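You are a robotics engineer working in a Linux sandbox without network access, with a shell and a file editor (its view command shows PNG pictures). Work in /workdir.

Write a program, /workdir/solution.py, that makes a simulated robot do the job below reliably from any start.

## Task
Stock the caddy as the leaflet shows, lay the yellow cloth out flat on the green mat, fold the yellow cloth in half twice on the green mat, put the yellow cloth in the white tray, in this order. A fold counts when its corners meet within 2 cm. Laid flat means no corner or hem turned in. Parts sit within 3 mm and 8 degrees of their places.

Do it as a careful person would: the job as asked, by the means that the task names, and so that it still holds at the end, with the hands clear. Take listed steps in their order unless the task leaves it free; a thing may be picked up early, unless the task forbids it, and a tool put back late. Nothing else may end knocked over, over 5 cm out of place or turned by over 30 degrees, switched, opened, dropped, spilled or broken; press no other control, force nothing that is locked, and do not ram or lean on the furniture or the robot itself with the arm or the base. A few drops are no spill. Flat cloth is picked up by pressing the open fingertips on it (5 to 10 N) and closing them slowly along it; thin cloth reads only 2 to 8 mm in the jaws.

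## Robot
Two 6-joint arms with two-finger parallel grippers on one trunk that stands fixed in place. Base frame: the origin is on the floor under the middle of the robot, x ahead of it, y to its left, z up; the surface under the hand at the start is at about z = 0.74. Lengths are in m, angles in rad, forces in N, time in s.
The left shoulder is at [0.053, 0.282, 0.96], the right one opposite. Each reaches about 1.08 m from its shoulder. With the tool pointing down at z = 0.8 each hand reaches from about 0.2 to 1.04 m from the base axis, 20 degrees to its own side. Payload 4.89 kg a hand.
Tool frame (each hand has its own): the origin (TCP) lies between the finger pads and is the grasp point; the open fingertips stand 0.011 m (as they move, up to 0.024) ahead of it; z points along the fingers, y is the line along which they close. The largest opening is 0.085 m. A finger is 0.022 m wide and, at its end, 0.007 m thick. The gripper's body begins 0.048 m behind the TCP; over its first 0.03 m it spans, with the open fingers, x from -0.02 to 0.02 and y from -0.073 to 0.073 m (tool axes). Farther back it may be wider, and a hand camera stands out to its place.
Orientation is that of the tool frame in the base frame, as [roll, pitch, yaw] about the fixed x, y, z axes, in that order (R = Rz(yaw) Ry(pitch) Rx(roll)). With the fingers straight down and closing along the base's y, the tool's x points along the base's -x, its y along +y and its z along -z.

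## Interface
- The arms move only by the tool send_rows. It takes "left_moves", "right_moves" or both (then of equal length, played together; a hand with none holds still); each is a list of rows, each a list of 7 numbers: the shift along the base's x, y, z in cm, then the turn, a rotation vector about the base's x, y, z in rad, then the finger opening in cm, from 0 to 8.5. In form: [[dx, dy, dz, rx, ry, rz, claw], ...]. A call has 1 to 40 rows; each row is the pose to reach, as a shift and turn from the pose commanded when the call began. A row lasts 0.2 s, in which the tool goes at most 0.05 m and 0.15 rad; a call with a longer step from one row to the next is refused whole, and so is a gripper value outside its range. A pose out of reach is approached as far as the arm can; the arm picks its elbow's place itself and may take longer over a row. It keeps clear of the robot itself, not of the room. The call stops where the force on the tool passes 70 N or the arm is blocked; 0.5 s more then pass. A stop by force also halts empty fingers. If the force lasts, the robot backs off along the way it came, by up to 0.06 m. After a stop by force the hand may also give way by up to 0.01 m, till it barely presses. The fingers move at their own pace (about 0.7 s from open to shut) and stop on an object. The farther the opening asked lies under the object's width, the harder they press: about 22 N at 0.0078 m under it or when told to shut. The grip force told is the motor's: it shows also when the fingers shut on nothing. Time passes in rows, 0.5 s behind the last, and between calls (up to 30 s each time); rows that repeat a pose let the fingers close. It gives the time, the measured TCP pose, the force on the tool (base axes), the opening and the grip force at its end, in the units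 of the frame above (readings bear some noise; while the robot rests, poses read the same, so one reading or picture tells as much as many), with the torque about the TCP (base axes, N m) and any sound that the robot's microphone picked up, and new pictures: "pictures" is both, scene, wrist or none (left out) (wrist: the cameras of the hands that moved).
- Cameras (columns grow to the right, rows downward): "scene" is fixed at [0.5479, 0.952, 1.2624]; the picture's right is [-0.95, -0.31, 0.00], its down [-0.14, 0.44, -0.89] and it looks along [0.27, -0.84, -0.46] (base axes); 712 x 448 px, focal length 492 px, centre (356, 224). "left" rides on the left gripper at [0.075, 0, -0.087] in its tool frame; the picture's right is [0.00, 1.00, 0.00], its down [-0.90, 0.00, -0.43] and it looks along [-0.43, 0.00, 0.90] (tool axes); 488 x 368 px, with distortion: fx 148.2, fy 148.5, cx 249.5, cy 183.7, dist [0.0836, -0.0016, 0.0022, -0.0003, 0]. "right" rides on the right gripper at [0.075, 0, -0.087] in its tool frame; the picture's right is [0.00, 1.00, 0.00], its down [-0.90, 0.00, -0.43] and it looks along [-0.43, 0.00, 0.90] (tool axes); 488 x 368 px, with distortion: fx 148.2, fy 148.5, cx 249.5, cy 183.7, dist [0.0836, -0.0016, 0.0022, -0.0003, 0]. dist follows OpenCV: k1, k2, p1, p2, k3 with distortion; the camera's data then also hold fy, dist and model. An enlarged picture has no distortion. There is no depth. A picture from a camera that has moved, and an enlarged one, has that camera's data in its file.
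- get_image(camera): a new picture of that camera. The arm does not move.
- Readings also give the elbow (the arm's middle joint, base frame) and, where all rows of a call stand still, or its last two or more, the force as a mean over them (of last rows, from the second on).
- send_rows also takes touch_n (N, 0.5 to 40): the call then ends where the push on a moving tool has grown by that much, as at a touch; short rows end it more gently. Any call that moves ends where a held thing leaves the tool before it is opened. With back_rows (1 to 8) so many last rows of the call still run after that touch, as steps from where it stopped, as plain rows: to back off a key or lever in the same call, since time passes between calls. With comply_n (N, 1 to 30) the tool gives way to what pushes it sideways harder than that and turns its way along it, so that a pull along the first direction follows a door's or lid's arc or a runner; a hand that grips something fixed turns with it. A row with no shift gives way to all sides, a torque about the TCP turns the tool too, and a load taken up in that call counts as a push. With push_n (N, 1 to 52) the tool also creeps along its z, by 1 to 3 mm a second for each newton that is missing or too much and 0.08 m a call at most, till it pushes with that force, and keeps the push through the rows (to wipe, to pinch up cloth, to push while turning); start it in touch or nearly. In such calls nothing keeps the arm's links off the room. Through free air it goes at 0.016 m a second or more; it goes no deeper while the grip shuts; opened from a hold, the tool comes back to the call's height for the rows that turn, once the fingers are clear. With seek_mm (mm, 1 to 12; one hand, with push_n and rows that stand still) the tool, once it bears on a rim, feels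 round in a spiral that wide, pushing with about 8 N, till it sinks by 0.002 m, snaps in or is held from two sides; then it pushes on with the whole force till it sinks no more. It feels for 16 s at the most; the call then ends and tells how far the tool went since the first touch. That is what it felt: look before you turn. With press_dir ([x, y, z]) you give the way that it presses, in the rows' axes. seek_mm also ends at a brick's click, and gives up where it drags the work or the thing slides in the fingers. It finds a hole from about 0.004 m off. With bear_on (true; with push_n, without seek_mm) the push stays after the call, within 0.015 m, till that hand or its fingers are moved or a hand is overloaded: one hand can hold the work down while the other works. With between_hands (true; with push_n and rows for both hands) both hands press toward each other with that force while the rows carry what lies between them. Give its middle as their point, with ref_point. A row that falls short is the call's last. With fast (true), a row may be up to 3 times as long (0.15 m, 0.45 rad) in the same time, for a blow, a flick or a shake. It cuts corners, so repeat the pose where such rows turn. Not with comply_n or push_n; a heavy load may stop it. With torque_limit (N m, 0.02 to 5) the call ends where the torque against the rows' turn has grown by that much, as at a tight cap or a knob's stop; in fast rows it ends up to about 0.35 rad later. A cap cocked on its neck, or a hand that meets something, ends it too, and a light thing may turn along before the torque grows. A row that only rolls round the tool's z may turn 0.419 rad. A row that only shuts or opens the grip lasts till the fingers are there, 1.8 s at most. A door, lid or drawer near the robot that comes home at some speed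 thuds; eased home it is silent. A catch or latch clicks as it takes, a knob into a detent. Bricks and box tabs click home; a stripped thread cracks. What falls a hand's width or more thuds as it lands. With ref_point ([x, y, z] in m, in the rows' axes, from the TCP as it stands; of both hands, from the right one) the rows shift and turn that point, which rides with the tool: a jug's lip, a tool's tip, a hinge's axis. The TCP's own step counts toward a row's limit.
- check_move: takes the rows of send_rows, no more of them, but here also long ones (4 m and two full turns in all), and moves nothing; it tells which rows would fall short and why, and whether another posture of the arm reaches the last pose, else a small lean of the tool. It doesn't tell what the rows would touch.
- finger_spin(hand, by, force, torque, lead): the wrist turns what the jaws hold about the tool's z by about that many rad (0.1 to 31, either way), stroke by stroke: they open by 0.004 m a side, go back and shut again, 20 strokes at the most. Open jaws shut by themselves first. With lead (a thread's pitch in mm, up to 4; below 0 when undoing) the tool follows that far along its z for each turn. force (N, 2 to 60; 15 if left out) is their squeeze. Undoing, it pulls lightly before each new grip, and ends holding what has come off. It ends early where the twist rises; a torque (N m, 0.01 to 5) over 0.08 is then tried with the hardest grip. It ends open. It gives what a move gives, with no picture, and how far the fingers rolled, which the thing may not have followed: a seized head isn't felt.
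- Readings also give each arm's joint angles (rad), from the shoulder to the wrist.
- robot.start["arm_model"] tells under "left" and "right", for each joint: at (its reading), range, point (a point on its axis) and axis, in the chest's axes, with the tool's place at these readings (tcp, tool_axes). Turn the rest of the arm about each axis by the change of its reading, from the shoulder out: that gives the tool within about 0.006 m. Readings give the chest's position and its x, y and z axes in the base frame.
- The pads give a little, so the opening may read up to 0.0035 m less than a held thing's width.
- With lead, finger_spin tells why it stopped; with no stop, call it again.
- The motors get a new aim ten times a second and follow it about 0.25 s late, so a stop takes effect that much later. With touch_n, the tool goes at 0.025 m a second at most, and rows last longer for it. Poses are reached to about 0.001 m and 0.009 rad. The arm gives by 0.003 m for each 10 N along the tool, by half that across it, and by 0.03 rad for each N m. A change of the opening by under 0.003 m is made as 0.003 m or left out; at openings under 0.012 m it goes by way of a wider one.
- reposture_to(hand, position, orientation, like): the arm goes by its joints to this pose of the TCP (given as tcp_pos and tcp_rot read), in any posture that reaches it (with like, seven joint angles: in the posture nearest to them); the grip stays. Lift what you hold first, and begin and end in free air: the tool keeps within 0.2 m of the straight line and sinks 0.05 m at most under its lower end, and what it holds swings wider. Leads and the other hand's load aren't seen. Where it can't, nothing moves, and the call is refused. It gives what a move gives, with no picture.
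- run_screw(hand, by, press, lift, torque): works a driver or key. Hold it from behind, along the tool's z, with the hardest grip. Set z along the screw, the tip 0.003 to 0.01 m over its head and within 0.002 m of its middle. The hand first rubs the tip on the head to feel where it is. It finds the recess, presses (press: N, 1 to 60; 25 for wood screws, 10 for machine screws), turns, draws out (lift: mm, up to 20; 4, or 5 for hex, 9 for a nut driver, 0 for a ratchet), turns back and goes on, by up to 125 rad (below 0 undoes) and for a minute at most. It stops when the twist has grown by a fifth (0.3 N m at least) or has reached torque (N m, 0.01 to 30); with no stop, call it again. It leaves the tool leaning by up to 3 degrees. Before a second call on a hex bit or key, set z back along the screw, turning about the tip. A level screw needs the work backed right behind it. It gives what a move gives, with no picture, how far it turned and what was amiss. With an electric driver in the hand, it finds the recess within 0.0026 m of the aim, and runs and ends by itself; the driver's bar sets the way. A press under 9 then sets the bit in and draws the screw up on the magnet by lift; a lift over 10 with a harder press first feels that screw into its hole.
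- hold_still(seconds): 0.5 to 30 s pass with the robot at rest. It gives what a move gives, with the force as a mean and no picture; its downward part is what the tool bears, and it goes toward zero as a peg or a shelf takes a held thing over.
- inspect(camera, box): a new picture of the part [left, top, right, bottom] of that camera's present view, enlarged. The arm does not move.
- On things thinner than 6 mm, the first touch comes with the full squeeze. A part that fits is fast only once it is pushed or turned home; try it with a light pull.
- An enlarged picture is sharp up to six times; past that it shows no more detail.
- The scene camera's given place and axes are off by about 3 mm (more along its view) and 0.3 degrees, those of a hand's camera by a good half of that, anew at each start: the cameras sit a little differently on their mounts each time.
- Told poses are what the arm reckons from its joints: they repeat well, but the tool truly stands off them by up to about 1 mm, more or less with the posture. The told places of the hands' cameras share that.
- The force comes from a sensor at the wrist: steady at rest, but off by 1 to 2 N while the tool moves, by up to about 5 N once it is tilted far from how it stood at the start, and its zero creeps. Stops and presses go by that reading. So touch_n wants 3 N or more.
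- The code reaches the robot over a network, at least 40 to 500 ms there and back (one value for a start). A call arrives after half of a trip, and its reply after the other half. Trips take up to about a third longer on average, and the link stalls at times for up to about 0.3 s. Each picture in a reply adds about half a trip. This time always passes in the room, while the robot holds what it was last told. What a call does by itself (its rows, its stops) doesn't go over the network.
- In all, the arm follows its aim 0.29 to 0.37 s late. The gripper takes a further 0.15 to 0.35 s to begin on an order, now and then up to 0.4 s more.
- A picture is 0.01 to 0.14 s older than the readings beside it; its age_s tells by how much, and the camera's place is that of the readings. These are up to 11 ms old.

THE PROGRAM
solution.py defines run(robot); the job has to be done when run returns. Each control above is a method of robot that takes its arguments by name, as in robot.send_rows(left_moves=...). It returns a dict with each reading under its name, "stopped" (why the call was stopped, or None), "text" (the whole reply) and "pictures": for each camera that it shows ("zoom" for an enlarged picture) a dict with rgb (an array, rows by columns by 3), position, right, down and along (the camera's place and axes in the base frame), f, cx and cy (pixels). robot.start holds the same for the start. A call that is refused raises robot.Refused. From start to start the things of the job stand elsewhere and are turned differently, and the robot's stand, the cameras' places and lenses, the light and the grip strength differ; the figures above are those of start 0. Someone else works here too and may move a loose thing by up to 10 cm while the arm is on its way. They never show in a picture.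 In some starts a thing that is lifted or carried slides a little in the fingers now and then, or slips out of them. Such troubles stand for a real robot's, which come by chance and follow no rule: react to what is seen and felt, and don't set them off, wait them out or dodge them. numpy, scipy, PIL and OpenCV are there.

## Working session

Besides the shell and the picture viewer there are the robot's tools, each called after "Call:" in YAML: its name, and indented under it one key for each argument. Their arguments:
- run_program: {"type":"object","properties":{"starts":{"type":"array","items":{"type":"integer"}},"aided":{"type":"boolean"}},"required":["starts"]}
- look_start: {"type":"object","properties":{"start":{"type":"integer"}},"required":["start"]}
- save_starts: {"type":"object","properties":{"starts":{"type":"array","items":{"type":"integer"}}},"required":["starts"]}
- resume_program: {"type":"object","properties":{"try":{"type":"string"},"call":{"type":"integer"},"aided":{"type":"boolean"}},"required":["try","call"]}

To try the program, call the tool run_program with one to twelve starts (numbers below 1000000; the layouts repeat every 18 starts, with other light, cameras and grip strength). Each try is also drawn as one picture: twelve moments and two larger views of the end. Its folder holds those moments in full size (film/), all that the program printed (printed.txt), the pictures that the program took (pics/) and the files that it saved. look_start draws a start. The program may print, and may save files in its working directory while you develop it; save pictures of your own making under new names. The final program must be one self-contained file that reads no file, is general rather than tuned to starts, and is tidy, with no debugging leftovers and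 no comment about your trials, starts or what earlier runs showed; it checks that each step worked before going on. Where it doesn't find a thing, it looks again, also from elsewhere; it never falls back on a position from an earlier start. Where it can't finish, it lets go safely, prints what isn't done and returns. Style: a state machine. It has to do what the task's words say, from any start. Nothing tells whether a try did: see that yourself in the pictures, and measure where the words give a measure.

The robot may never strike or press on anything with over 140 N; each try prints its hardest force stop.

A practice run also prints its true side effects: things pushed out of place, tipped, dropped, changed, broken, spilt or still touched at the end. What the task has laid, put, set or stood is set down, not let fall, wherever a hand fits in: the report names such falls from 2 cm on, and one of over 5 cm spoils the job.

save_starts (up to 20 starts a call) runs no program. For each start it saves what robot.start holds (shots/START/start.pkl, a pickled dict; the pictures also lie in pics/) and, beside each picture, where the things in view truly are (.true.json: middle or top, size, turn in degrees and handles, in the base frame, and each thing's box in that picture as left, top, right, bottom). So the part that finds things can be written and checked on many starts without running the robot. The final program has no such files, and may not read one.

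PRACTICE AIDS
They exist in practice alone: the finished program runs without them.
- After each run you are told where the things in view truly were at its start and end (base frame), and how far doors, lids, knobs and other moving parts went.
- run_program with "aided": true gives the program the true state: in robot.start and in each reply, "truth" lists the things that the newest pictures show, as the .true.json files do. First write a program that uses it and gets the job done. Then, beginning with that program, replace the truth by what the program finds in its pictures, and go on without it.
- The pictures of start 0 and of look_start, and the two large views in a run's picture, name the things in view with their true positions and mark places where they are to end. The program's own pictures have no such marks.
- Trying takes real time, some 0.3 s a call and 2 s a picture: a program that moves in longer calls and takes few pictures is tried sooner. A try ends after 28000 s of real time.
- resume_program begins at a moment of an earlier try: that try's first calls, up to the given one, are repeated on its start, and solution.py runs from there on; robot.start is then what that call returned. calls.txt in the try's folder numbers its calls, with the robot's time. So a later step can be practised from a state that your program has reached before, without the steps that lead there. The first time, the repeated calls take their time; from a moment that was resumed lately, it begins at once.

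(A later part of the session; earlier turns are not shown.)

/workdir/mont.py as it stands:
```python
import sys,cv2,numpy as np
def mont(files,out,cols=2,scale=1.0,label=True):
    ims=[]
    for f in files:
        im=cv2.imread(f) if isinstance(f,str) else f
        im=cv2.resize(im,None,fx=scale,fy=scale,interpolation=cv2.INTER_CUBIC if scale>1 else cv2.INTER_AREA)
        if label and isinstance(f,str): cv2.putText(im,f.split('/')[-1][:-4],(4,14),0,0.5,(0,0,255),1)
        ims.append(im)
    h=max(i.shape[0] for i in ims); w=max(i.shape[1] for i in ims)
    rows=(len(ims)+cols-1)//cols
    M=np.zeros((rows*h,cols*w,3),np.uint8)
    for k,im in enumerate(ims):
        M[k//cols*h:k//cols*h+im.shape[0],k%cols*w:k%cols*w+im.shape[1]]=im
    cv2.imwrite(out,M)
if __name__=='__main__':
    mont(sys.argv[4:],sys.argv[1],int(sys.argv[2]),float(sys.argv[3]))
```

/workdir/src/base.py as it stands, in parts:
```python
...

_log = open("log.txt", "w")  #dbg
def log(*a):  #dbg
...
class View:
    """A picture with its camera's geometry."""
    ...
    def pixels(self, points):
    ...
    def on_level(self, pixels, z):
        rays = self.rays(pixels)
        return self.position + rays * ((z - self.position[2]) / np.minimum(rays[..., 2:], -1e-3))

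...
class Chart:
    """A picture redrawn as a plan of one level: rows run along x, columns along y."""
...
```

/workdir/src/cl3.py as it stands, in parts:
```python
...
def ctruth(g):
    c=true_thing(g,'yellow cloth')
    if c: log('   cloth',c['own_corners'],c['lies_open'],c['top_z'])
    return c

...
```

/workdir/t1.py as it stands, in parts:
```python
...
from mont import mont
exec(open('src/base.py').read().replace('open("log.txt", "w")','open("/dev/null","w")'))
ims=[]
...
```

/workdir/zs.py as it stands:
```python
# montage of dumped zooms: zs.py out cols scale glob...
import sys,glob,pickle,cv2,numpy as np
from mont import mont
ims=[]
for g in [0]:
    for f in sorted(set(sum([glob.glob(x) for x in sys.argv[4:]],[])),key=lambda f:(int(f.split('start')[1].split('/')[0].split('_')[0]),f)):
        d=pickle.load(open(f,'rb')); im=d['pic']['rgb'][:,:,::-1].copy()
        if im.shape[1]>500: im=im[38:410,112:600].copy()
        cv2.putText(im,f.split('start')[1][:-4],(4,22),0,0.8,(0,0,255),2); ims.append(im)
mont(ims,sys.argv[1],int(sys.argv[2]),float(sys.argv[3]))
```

Call:
run_program:
  starts: [0,1,4,6,9,11,12,15]
  aided: true

```text
start 0: the program ran to its end; ended at 363 s after 190 calls; force stops 0; side effects: none; picture: runs/007_start0/film.png
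truly, at the start (base frame, m): air blower middle [0.714, 0.305, 0.802], turned -87.0 degrees; acetone dropper middle [0.736, 0.206, 0.785], turned 82.0 degrees; alcohol dropper middle [0.827, 0.185, 0.785], turned 103.0 degrees; swab tube middle [0.786, 0.275, 0.787], turned 131.0 degrees; inspection loupe middle [0.674, 0.237, 0.763], turned -80.0 degrees; lens tissue pack middle [0.709, 0.521, 0.771], turned 114.0 degrees; finger cot tub middle [0.777, 0.381, 0.765], turned -3.0 degrees; lens brush middle [0.696, 0.436, 0.786], turned -100.0 degrees; yellow cloth middle [0.731, -0.386, 0.759], its own corners [[0.697, -0.3, 0.741], [0.743, -0.351, 0.741], [0.735, -0.356, 0.778], [0.627, -0.472, 0.741]], 29% lying open; green mat top [0.82, -0.02, 0.742], turned -90.0 degrees; white tray top [0.999, -0.338, 0.744], turned -70.0 degrees; white tray middle [0.999, -0.338, 0.752], turned -70.0 degrees; cleaning caddy middle [0.89, 0.34, 0.754], turned -90.0 degrees
truly, at the end (base frame, m): air blower middle [0.714, 0.305, 0.802], turned -87.0 degrees; acetone dropper middle [0.736, 0.206, 0.785], turned 82.0 degrees; alcohol dropper middle [0.827, 0.185, 0.785], turned 103.0 degrees; swab tube middle [0.786, 0.275, 0.787], turned 131.0 degrees; inspection loupe middle [0.674, 0.237, 0.763], turned -80.0 degrees; lens tissue pack middle [0.709, 0.521, 0.771], turned 114.0 degrees; finger cot tub middle [0.777, 0.381, 0.765], turned -3.0 degrees; lens brush middle [0.696, 0.436, 0.786], turned -100.0 degrees; yellow cloth middle [0.737, -0.011, 0.746], its own corners [[0.649, -0.161, 0.745], [0.684, 0.091, 0.743], [0.878, 0.134, 0.744], [0.843, -0.147, 0.743]], 75% lying open; green mat top [0.82, -0.02, 0.742], turned -90.0 degrees; white tray top [0.999, -0.338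, 0.744], turned -70.0 degrees; cleaning caddy middle [0.89, 0.34, 0.754], turned -90.0 degrees

start 1: the program ran to its end; ended at 337 s after 148 calls; force stops 0; side effects: none; picture: runs/007_start1/film.png
truly, at the start (base frame, m): air blower middle [0.829, 0.534, 0.802], turned 78.0 degrees; acetone dropper middle [0.76, 0.582, 0.785], turned 126.0 degrees; alcohol dropper middle [0.748, 0.435, 0.785], turned -114.0 degrees; swab tube middle [0.816, 0.217, 0.787], turned 15.0 degrees; inspection loupe middle [0.782, 0.289, 0.763], turned -80.0 degrees; lens tissue pack middle [0.706, 0.213, 0.771], turned -151.0 degrees; finger cot tub middle [0.784, 0.362, 0.765], turned 28.0 degrees; lens brush middle [0.805, 0.416, 0.786], turned -81.0 degrees; yellow cloth middle [0.774, -0.375, 0.757], its own corners [[0.737, -0.29, 0.75], [0.803, -0.334, 0.741], [0.824, -0.336, 0.752], [0.682, -0.425, 0.741]], 24% lying open; white tray top [1.061, -0.327, 0.744], turned -83.0 degrees
truly, at the end (base frame, m): air blower middle [0.829, 0.534, 0.802], turned 78.0 degrees; acetone dropper middle [0.76, 0.582, 0.785], turned 126.0 degrees; alcohol dropper middle [0.748, 0.435, 0.785], turned -114.0 degrees; swab tube middle [0.816, 0.217, 0.787], turned 15.0 degrees; inspection loupe middle [0.782, 0.289, 0.763], turned -80.0 degrees; lens tissue pack middle [0.706, 0.213, 0.771], turned -151.0 degrees; finger cot tub middle [0.784, 0.362, 0.765], turned 28.0 degrees; lens brush middle [0.805, 0.416, 0.786], turned -81.0 degrees; yellow cloth middle [0.829, 0.007, 0.744], its own corners [[0.951, 0.169, 0.749], [0.988, -0.115, 0.75], [0.7, -0.152, 0.751], [0.678, 0.116, 0.743]], 95% lying open; green mat top [0.87, -0.02, 0.742], turned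 -90.0 degrees; white tray top [1.061, -0.327, 0.744], turned -83.0 degrees

start 4: the program ran to its end; ended at 352 s after 165 calls; force stops 0; side effects: none; picture: runs/007_start4/film.png
truly, at the start (base frame, m): air blower middle [0.719, 0.278, 0.802], turned -97.0 degrees; acetone dropper middle [0.621, 0.379, 0.785], turned -100.0 degrees; alcohol dropper middle [0.65, 0.483, 0.785], turned 34.0 degrees; swab tube middle [0.785, 0.213, 0.787], turned 52.0 degrees; inspection loupe middle [0.705, 0.195, 0.763], turned -122.0 degrees; lens tissue pack middle [0.751, 0.44, 0.771], turned -11.0 degrees; finger cot tub middle [0.765, 0.13, 0.765], turned -42.0 degrees; lens brush middle [0.629, 0.302, 0.786], turned -92.0 degrees; yellow cloth middle [0.708, -0.403, 0.758], its own corners [[0.668, -0.313, 0.741], [0.75, -0.349, 0.743], [0.763, -0.375, 0.75], [0.599, -0.436, 0.741]], 27% lying open; green mat top [0.82, -0.07, 0.742], turned -90.0 degrees; white tray top [1.015, -0.374, 0.744], turned -79.0 degrees
truly, at the end (base frame, m): air blower middle [0.719, 0.278, 0.802], turned -97.0 degrees; acetone dropper middle [0.621, 0.379, 0.785], turned -100.0 degrees; alcohol dropper middle [0.65, 0.483, 0.785], turned 34.0 degrees; swab tube middle [0.785, 0.213, 0.787], turned 52.0 degrees; inspection loupe middle [0.705, 0.195, 0.763], turned -122.0 degrees; lens tissue pack middle [0.751, 0.44, 0.771], turned -11.0 degrees; finger cot tub middle [0.765, 0.13, 0.765], turned -42.0 degrees; lens brush middle [0.629, 0.302, 0.786], turned -92.0 degrees; yellow cloth middle [0.763, -0.055, 0.745], its own corners [[0.666, 0.067, 0.766], [0.659, -0.189, 0.776], [0.912, -0.195, 0.749], [0.887, 0.079, 0.759]], 86% lying open;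 green mat top [0.82, -0.07, 0.742], turned -90.0 degrees; white tray top [1.015, -0.374, 0.744], turned -79.0 degrees; cleaning caddy middle [0.89, 0.29, 0.754], turned -90.0 degrees

start 6: the program ran to its end; ended at 334 s after 218 calls; force stops 0; side effects: none; picture: runs/007_start6/film.png
truly, at the start (base frame, m): air blower middle [0.932, 0.526, 0.802], turned -87.0 degrees; acetone dropper middle [0.836, 0.424, 0.785], turned 69.0 degrees; alcohol dropper middle [0.761, 0.556, 0.785], turned -146.0 degrees; swab tube middle [0.687, 0.313, 0.787], turned -136.0 degrees; inspection loupe middle [0.747, 0.28, 0.763], turned 89.0 degrees; lens tissue pack middle [0.83, 0.284, 0.771], turned -103.0 degrees; finger cot tub middle [0.745, 0.198, 0.765], turned -87.0 degrees; lens brush middle [0.691, 0.266, 0.786], turned -101.0 degrees; yellow cloth middle [0.766, -0.376, 0.757], its own corners [[0.73, -0.285, 0.746], [0.806, -0.333, 0.743], [0.811, -0.349, 0.77], [0.663, -0.429, 0.741]], 30% lying open; green mat top [0.87, -0.02, 0.742], turned -90.0 degrees; white tray top [1.028, -0.371, 0.744], turned -73.0 degrees; cleaning caddy middle [0.94, 0.34, 0.754], turned -90.0 degrees
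truly, at the end (base frame, m): air blower middle [0.932, 0.526, 0.802], turned -87.0 degrees; acetone dropper middle [0.836, 0.424, 0.785], turned 69.0 degrees; alcohol dropper middle [0.761, 0.556, 0.785], turned -146.0 degrees; swab tube middle [0.687, 0.313, 0.787], turned -136.0 degrees; inspection loupe middle [0.747, 0.28, 0.763], turned 89.0 degrees; lens tissue pack middle [0.83, 0.284, 0.771], turned -103.0 degrees; finger cot tub middle [0.745, 0.198, 0.765], turned -87.0 degrees; lens brush middle [0.691, 0.266, 0.786], turned -101.0 degrees; yellow cloth middle [0.809, -0.023, 0.75], its own corners [[0.839, 0.037, 0.749], [0.987, 0.055, 0.743], [0.723, 0.087, 0.743], [0.727, -0.146, 0.752]], 56% lying open; green mat top [0.87, -0.02, 0.742], turned -90.0 degrees; white tray top [1.028, -0.371, 0.744], turned -73.0 degrees

start 9: the program ran to its end; ended at 347 s after 170 calls; force stops 0; side effects: none; picture: runs/007_start9/film.png
truly, at the start (base frame, m): air blower middle [0.709, 0.272, 0.802], turned 57.0 degrees; acetone dropper middle [0.805, 0.45, 0.785], turned -109.0 degrees; alcohol dropper middle [0.752, 0.354, 0.785], turned 64.0 degrees; swab tube middle [0.7, 0.594, 0.787], turned 168.0 degrees; inspection loupe middle [0.832, 0.269, 0.763], turned 149.0 degrees; lens tissue pack middle [0.827, 0.598, 0.771], turned 101.0 degrees; finger cot tub middle [0.727, 0.415, 0.765], turned 109.0 degrees; lens brush middle [0.819, 0.521, 0.786], turned -87.0 degrees; yellow cloth middle [0.787, -0.271, 0.758], its own corners [[0.751, -0.176, 0.741], [0.821, -0.203, 0.743], [0.835, -0.226, 0.755], [0.692, -0.365, 0.741]], 26% lying open; green mat top [0.87, 0.03, 0.742], turned -90.0 degrees; white tray top [1.056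, -0.307, 0.744], turned -88.0 degrees
truly, at the end (base frame, m): air blower middle [0.709, 0.272, 0.802], turned 57.0 degrees; acetone dropper middle [0.805, 0.45, 0.785], turned -109.0 degrees; alcohol dropper middle [0.752, 0.354, 0.785], turned 64.0 degrees; swab tube middle [0.7, 0.594, 0.787], turned 168.0 degrees; inspection loupe middle [0.832, 0.269, 0.763], turned 149.0 degrees; lens tissue pack middle [0.827, 0.598, 0.771], turned 101.0 degrees; finger cot tub middle [0.727, 0.415, 0.765], turned 109.0 degrees; lens brush middle [0.819, 0.521, 0.786], turned -87.0 degrees; yellow cloth middle [0.839, 0.005, 0.744], its own corners [[0.973, -0.15, 0.755], [0.722, -0.109, 0.763], [0.7, 0.159, 0.743], [0.99, 0.121, 0.743]], 96% lying open; green mat top [0.87, 0.03, 0.742], turned -90.0 degrees; white tray top [1.056, -0.307, 0.744], turned -88.0 degrees

start 11: the program ran to its end; ended at 367 s after 168 calls; force stops 0; side effects: none; picture: runs/007_start11/film.png
truly, at the start (base frame, m): air blower middle [0.764, 0.437, 0.802], turned 108.0 degrees; acetone dropper middle [0.629, 0.471, 0.785], turned 69.0 degrees; alcohol dropper middle [0.787, 0.182, 0.785], turned 60.0 degrees; swab tube middle [0.779, 0.236, 0.787], turned -88.0 degrees; inspection loupe middle [0.695, 0.23, 0.763], turned -20.0 degrees; lens tissue pack middle [0.693, 0.56, 0.771], turned 158.0 degrees; finger cot tub middle [0.676, 0.358, 0.765], turned 23.0 degrees; lens brush middle [0.747, 0.302, 0.786], turned -121.0 degrees; yellow cloth middle [0.703, -0.34, 0.759], its own corners [[0.666, -0.254, 0.741], [0.743, -0.28, 0.744], [0.758, -0.297, 0.752], [0.592, -0.385, 0.741]], 25% lying open; green mat top [0.82, -0.02, 0.742], turned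 -90.0 degrees; white tray top [0.976, -0.361, 0.744], turned -105.0 degrees
truly, at the end (base frame, m): air blower middle [0.764, 0.437, 0.802], turned 108.0 degrees; acetone dropper middle [0.629, 0.471, 0.785], turned 69.0 degrees; alcohol dropper middle [0.787, 0.182, 0.785], turned 60.0 degrees; swab tube middle [0.779, 0.236, 0.787], turned -88.0 degrees; inspection loupe middle [0.695, 0.23, 0.763], turned -20.0 degrees; lens tissue pack middle [0.693, 0.56, 0.771], turned 158.0 degrees; finger cot tub middle [0.676, 0.358, 0.765], turned 23.0 degrees; lens brush middle [0.747, 0.302, 0.786], turned -121.0 degrees; yellow cloth middle [0.79, -0.011, 0.744], its own corners [[0.649, -0.15, 0.745], [0.909, -0.122, 0.743], [0.933, 0.142, 0.743], [0.646, 0.107, 0.756]], 94% lying open; green mat top [0.82, -0.02, 0.742], turned -90.0 degrees; white tray top [0.976, -0.361, 0.744], turned -105.0 degrees; cleaning caddy middle [0.89, 0.34, 0.754], turned -90.0 degrees

start 12: the program ran to its end; ended at 358 s after 136 calls; force stops 0; side effects: none; picture: runs/007_start12/film.png
truly, at the start (base frame, m): air blower middle [0.679, 0.272, 0.802], turned 70.0 degrees; acetone dropper middle [0.778, 0.231, 0.785], turned -68.0 degrees; alcohol dropper middle [0.637, 0.196, 0.785], turned -85.0 degrees; swab tube middle [0.749, 0.386, 0.787], turned 45.0 degrees; inspection loupe middle [0.746, 0.445, 0.763], turned -90.0 degrees; lens tissue pack middle [0.773, 0.527, 0.771], turned -158.0 degrees; finger cot tub middle [0.688, 0.181, 0.765], turned 7.0 degrees; lens brush middle [0.686, 0.385, 0.786], turned -54.0 degrees; yellow cloth middle [0.72, -0.392, 0.758], its own corners [[0.67, -0.303, 0.747], [0.749, -0.299, 0.741],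 [0.777, -0.355, 0.747], [0.67, -0.495, 0.741]], 28% lying open; green mat top [0.82, -0.02, 0.742], turned -90.0 degrees; white tray top [0.992, -0.363, 0.744], turned -79.0 degrees
truly, at the end (base frame, m): air blower middle [0.679, 0.272, 0.802], turned 70.0 degrees; acetone dropper middle [0.778, 0.231, 0.785], turned -68.0 degrees; alcohol dropper middle [0.637, 0.196, 0.785], turned -85.0 degrees; swab tube middle [0.749, 0.386, 0.787], turned 45.0 degrees; inspection loupe middle [0.746, 0.445, 0.763], turned -90.0 degrees; lens tissue pack middle [0.773, 0.527, 0.771], turned -158.0 degrees; finger cot tub middle [0.688, 0.181, 0.765], turned 7.0 degrees; lens brush middle [0.686, 0.385, 0.786], turned -54.0 degrees; yellow cloth middle [0.788, 0.022, 0.746], its own corners [[0.889, 0.202, 0.741], [0.67, 0.091, 0.743], [0.682, -0.125, 0.765], [0.954, -0.086, 0.744]], 87% lying open; green mat top [0.82, -0.02, 0.742], turned -90.0 degrees; white tray top [0.992, -0.363, 0.744], turned -79.0 degrees; cleaning caddy middle [0.89, 0.34, 0.754], turned -90.0 degrees

start 15: the program ran to its end; ended at 358 s after 183 calls; force stops 0; side effects: none; picture: runs/007_start15/film.png
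truly, at the start (base frame, m): air blower middle [0.759, 0.368, 0.802], turned 1.0 degrees; acetone dropper middle [0.714, 0.24, 0.785], turned -163.0 degrees; alcohol dropper middle [0.642, 0.5, 0.785], turned -103.0 degrees; swab tube middle [0.651, 0.339, 0.787], turned 159.0 degrees; inspection loupe middle [0.78, 0.459, 0.763], turned -40.0 degrees; lens tissue pack middle [0.708, 0.457, 0.771], turned -65.0 degrees; finger cot tub middle [0.777, 0.255, 0.765], turned -57.0 degrees; lens brush middle [0.633, 0.414, 0.786], turned -116.0 degrees; yellow cloth middle [0.731, -0.31, 0.759], its own corners [[0.7, -0.223, 0.749], [0.776, -0.261, 0.741], [0.789, -0.271, 0.763], [0.63, -0.357, 0.741]], 27% lying open; green mat top [0.82, -0.02, 0.742], turned -90.0 degrees; white tray top [0.974, -0.36, 0.744], turned -95.0 degrees; cleaning caddy middle [0.89, 0.34, 0.754], turned -90.0 degrees; white tray middle [0.974, -0.36, 0.752], turned -95.0 degrees
truly, at the end (base frame, m): air blower middle [0.759, 0.368, 0.802], turned 1.0 degrees; acetone dropper middle [0.714, 0.24, 0.785], turned -163.0 degrees; alcohol dropper middle [0.642, 0.5, 0.785], turned -103.0 degrees; swab tube middle [0.651, 0.339, 0.787], turned 159.0 degrees; inspection loupe middle [0.78, 0.459, 0.763], turned -40.0 degrees; lens tissue pack middle [0.708, 0.457, 0.771], turned -65.0 degrees; finger cot tub middle [0.777, 0.255, 0.765], turned -57.0 degrees; lens brush middle [0.633, 0.414, 0.786], turned -116.0 degrees; yellow cloth middle [0.781, -0.01, 0.745], its own corners [[0.641, -0.138, 0.758], [0.671, 0.094, 0.743], [0.921, 0.142, 0.743], [0.922, -0.141, 0.743]], 92% lying open; green mat top [0.82, -0.02, 0.742], turned -90.0 degrees; white tray top [0.974, -0.36, 0.744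], turned -95.0 degrees; cleaning caddy middle [0.89, 0.34, 0.754], turned -90.0 degrees
```

```bash
cd /workdir; grep -h PINCH runs/007*/log.txt | awk '{k=$2" "$3; a[k]=a[k]" "($9=="OK"?$7*1000:"X"); t[k]+=$5; n[k]++} END{for(k in a) print k, "t="t[k]/n[k], a[k]}' | sort; grep FAIL runs/007*/log.txt | cut -c1-120; python3 zs.py tmp/m.png 9 0.42 'runs/007_*/z*_flat.pkl'
```

```text
c35_21_5 B t=8.5  X X
c35_21_5 far t=9.73333  2.4 2 X 2.1 X 1.6
c35_21_9 B t=12.7  7.8
c35_21_9 far t=13.35  2 1.6 2.3 2.3
c45_20_9 B t=9.42  2 2.5 1.5 2.4 1.3
c45_20_9 far t=13  2.2 1.9
c50_32_10 B t=8.625  2.5 2.4 2.9 X
c50_32_10 far t=12.7  2 X
f35_21_9 B t=8.86667  X X X
f35_21_9 far t=10.2  1.6 3.2 2 2.3
f50_28_10 B t=11.36  2.4 2.4 2.7 2.1 2.3
f50_28_10 far t=11.95  2.2 3 2.4 1.9
h35_21_9 B t=10.0667  1.9 2.4 1.3 X X X
o35_21_9 B t=7.34  2 X X 1.6 X
o35_21_9 far t=7.9  2.2 X
safe A t=9.92917  2.4 2.4 2 2.2 1.5 3 2 X X X X 1.6 3.5 2 1.5 2.1 1.5 2.1 2.4 1.6 1.9 2.3 2 2.3
safe P t=10.7579  2 11.2 2 3.3 4.1 9.2 2 2.5 2.5 2 2.1 2.4 2.4 2.4 3.2 4.5 2.1 2 2
runs/007_start0/log.txt:FAIL stopped in row 5 (left hand): the held thing left the tool; the commanded pose is now the m
runs/007_start0/log.txt:FAIL out of reach
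runs/007_start0/log.txt:FAIL out of reach
runs/007_start0/log.txt:FAIL out of reach
runs/007_start0/log.txt:FAIL out of reach
runs/007_start0/log.txt:FAIL out of reach
runs/007_start1/log.txt:FAIL out of reach
runs/007_start11/log.txt:FAIL A
runs/007_start11/log.txt:FAIL A
runs/007_start11/log.txt:FAIL A
runs/007_start11/log.txt:FAIL A
runs/007_start12/log.txt:FAIL stopped in row 8 (left hand): the held thing left the tool; the commanded pose is now the 
runs/007_start15/log.txt:FAIL out of reach
runs/007_start15/log.txt:FAIL out of reach
runs/007_start15/log.txt:FAIL out of reach
runs/007_start15/log.txt:FAIL out of reach
runs/007_start6/log.txt:FAIL out of reach
runs/007_start6/log.txt:FAIL out of reach
runs/007_start6/log.txt:FAIL out of reach
runs/007_start6/log.txt:FAIL out of reach
runs/007_start6/log.txt:FAIL out of reach
runs/007_start6/log.txt:FAIL out of reach
runs/007_start6/log.txt:FAIL out of reach
runs/007_start6/log.txt:FAIL out of reach
runs/007_start6/log.txt:FAIL out of reach
runs/007_start6/log.txt:FAIL out of reach
runs/007_start6/log.txt:FAIL out of reach
runs/007_start6/log.txt:FAIL out of reach
runs/007_start6/log.txt:FAIL out of reach
runs/007_start6/log.txt:FAIL out of reach
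runs/007_start6/log.txt:FAIL out of reach
runs/007_start6/log.txt:FAIL out of reach
runs/007_start6/log.txt:FAIL out of reach
runs/007_start6/log.txt:FAIL out of reach
runs/007_start6/log.txt:FAIL out of reach
runs/007_start6/log.txt:FAIL out of reach
runs/007_start6/log.txt:FAIL out of reach
runs/007_start9/log.txt:FAIL stopped in row 8 (left hand): the held thing left the tool; the commanded pose is now the m
runs/007_start9/log.txt:FAIL out of reach
runs/007_start9/log.txt:FAIL out of reach
runs/007_start9/log.txt:FAIL out of reach
runs/007_start9/log.txt:FAIL out of reach
```

View /workdir/tmp/m.png

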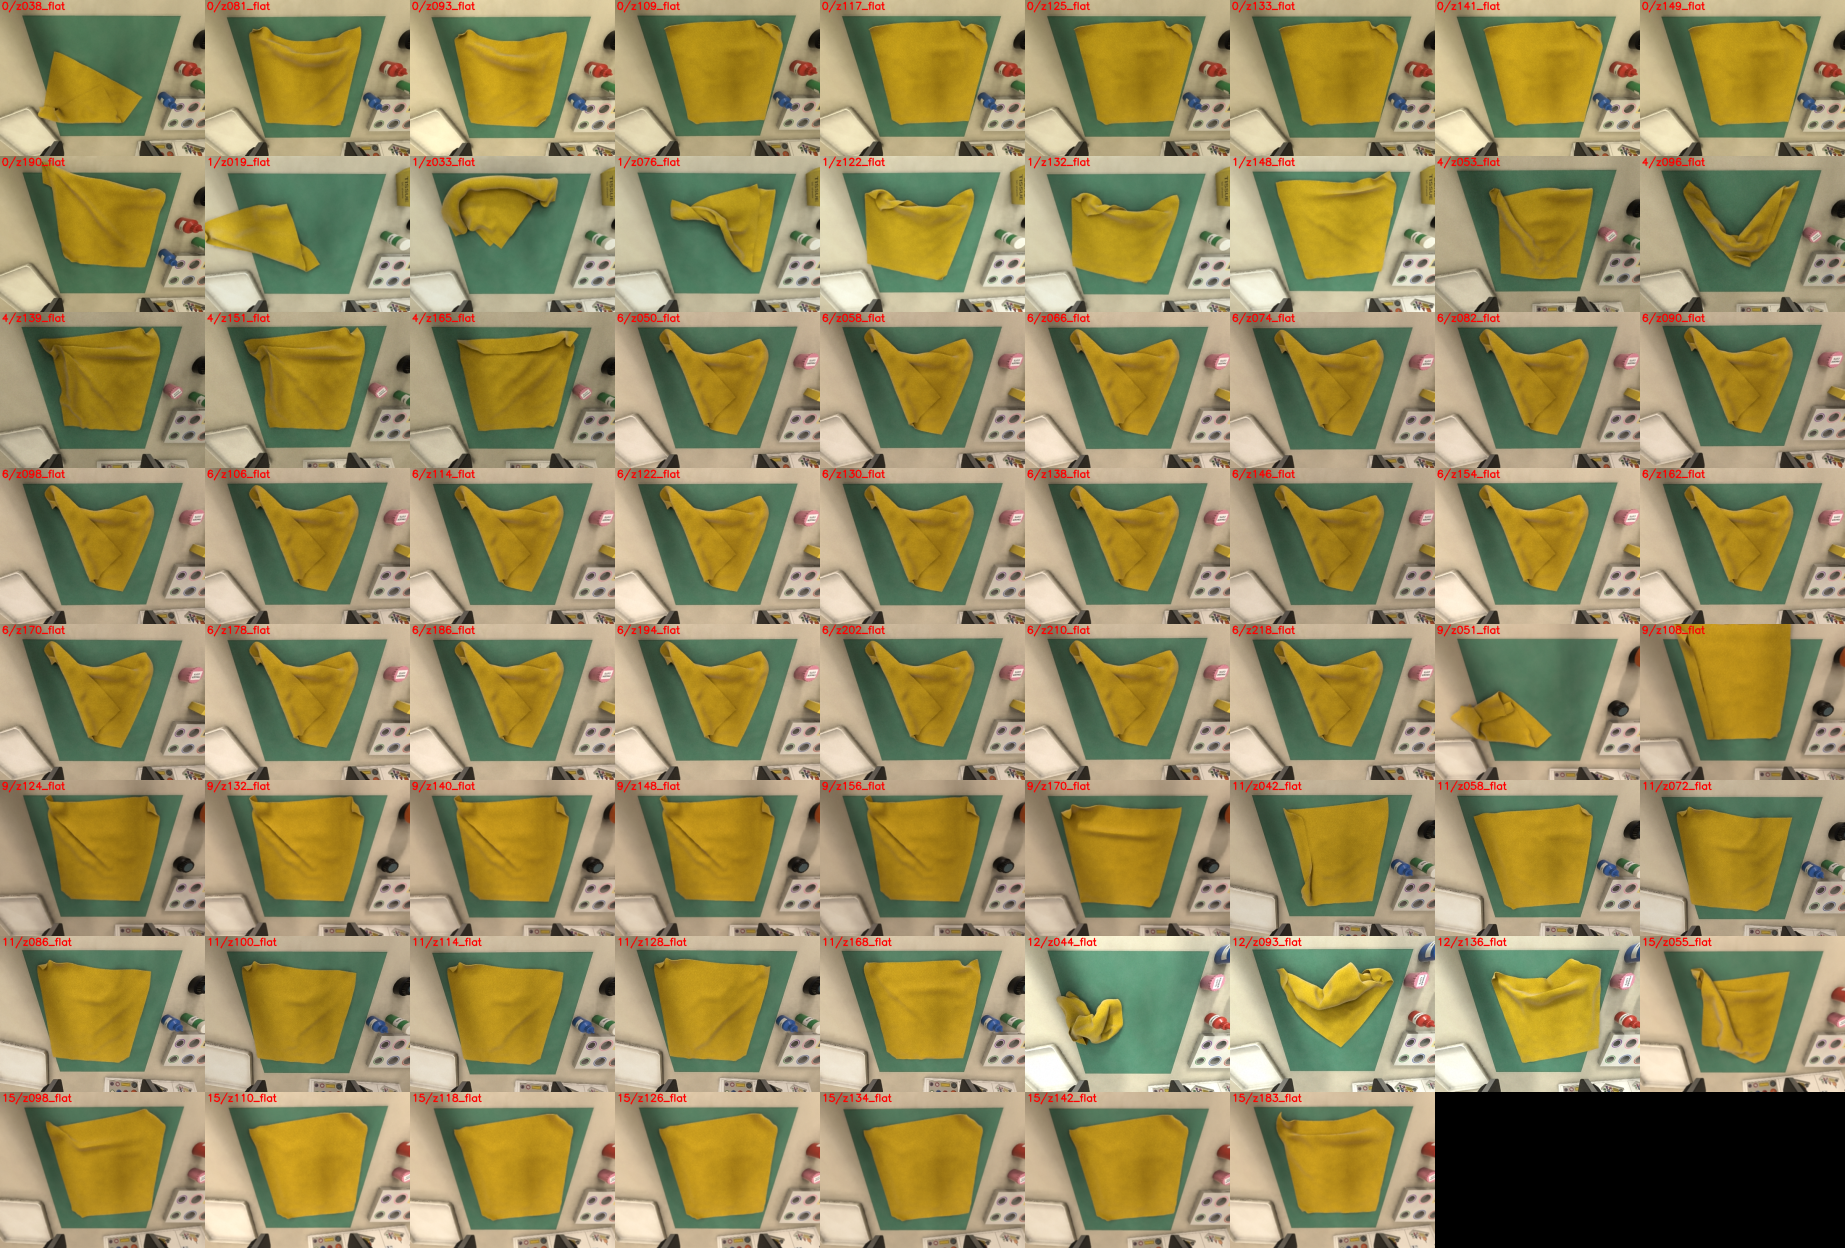

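```bash
cd /workdir
cat > t2.py <<'EOF'
import pickle,glob,numpy as np,cv2,json,sys
from mont import mont
exec(open('src/base.py').read().replace('open("log.txt", "w")','open("/dev/null","w")'))
ims=[]
for f in sys.argv[1:]:
    d=pickle.load(open(glob.glob(f)[0],'rb'))
    c=[t for t in d['truth'] if t['name']=='yellow cloth'][0]
    v=View(d['pic'])
    row=[]
    for k,p in enumerate(c['own_corners']):
        p=np.array(p)
        ch=Chart(v,p[:2]-0.05,p[:2]+0.05,0.743,0.0005)
        im=ch.rgb[:200,:200,::-1].copy()
        q=(v.on_level(v.pixels(p),0.743)[:2]-ch.low)/ch.cell
        cv2.circle(im,(int(q[1]),int(q[0])),2,(0,0,255),-1)
        cv2.putText(im,f"{f.split('start')[1][:7]} {k} z{p[2]}",(2,12),0,0.4,(255,255,255),1)
        ims.append(im)
mont(ims,'tmp/m.png',8,1.0)
EOF
python3 t2.py runs/007_start11/z042_flat.pkl runs/007_start11/z058_flat.pkl runs/007_start11/z072_flat.pkl runs/007_start11/z086_flat.pkl runs/007_start15/z110_flat.pkl runs/007_start1/z148_flat.pkl runs/007_start0/z081_flat.pkl runs/007_start0/z109_flat.pkl; grep PINCH runs/007_start11/log.txt | head -9;  grep PINCH runs/007_start0/log.txt | head -12 | tail -7
```

```text
PINCH safe A right 8.0 0.002 0.002 42.5 OK
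PINCH safe P left 8.7 0.0092 0.0092 38.6 OK
PINCH f50_28_10 B left 11.9 0.0028 0.0024 14.7 OK
PINCH c35_21_9 far left 14.0 0.002 0.002 42.5 OK
PINCH c35_21_9 far right 14.0 0.0044 0.0016 42.5 OK
PINCH f35_21_9 far left 10.4 0.0016 0.0016 16.9 OK
PINCH f35_21_9 far right 10.4 0.0032 0.0032 15.5 OK
PINCH safe A right 9.0 0.0 0.0 34.7 MISS
PINCH safe A right 13.7 0.0012 0.0004 0.0 MISS
PINCH c45_20_9 B left 12.2 0.0076 0.002 17.9 OK
PINCH c50_32_10 far left 12.7 0.0069 0.002 21.9 OK
PINCH c50_32_10 far right 12.7 0.0084 0.0 18.2 MISS
PINCH c35_21_5 far left 13.3 0.0024 0.0024 21.9 OK
PINCH c35_21_5 far right 13.3 0.0056 0.002 21.6 OK
PINCH safe A right 12.6 0.0069 0.002 22.1 OK
PINCH safe P left 7.9 0.0024 0.002 22.3 OK
```

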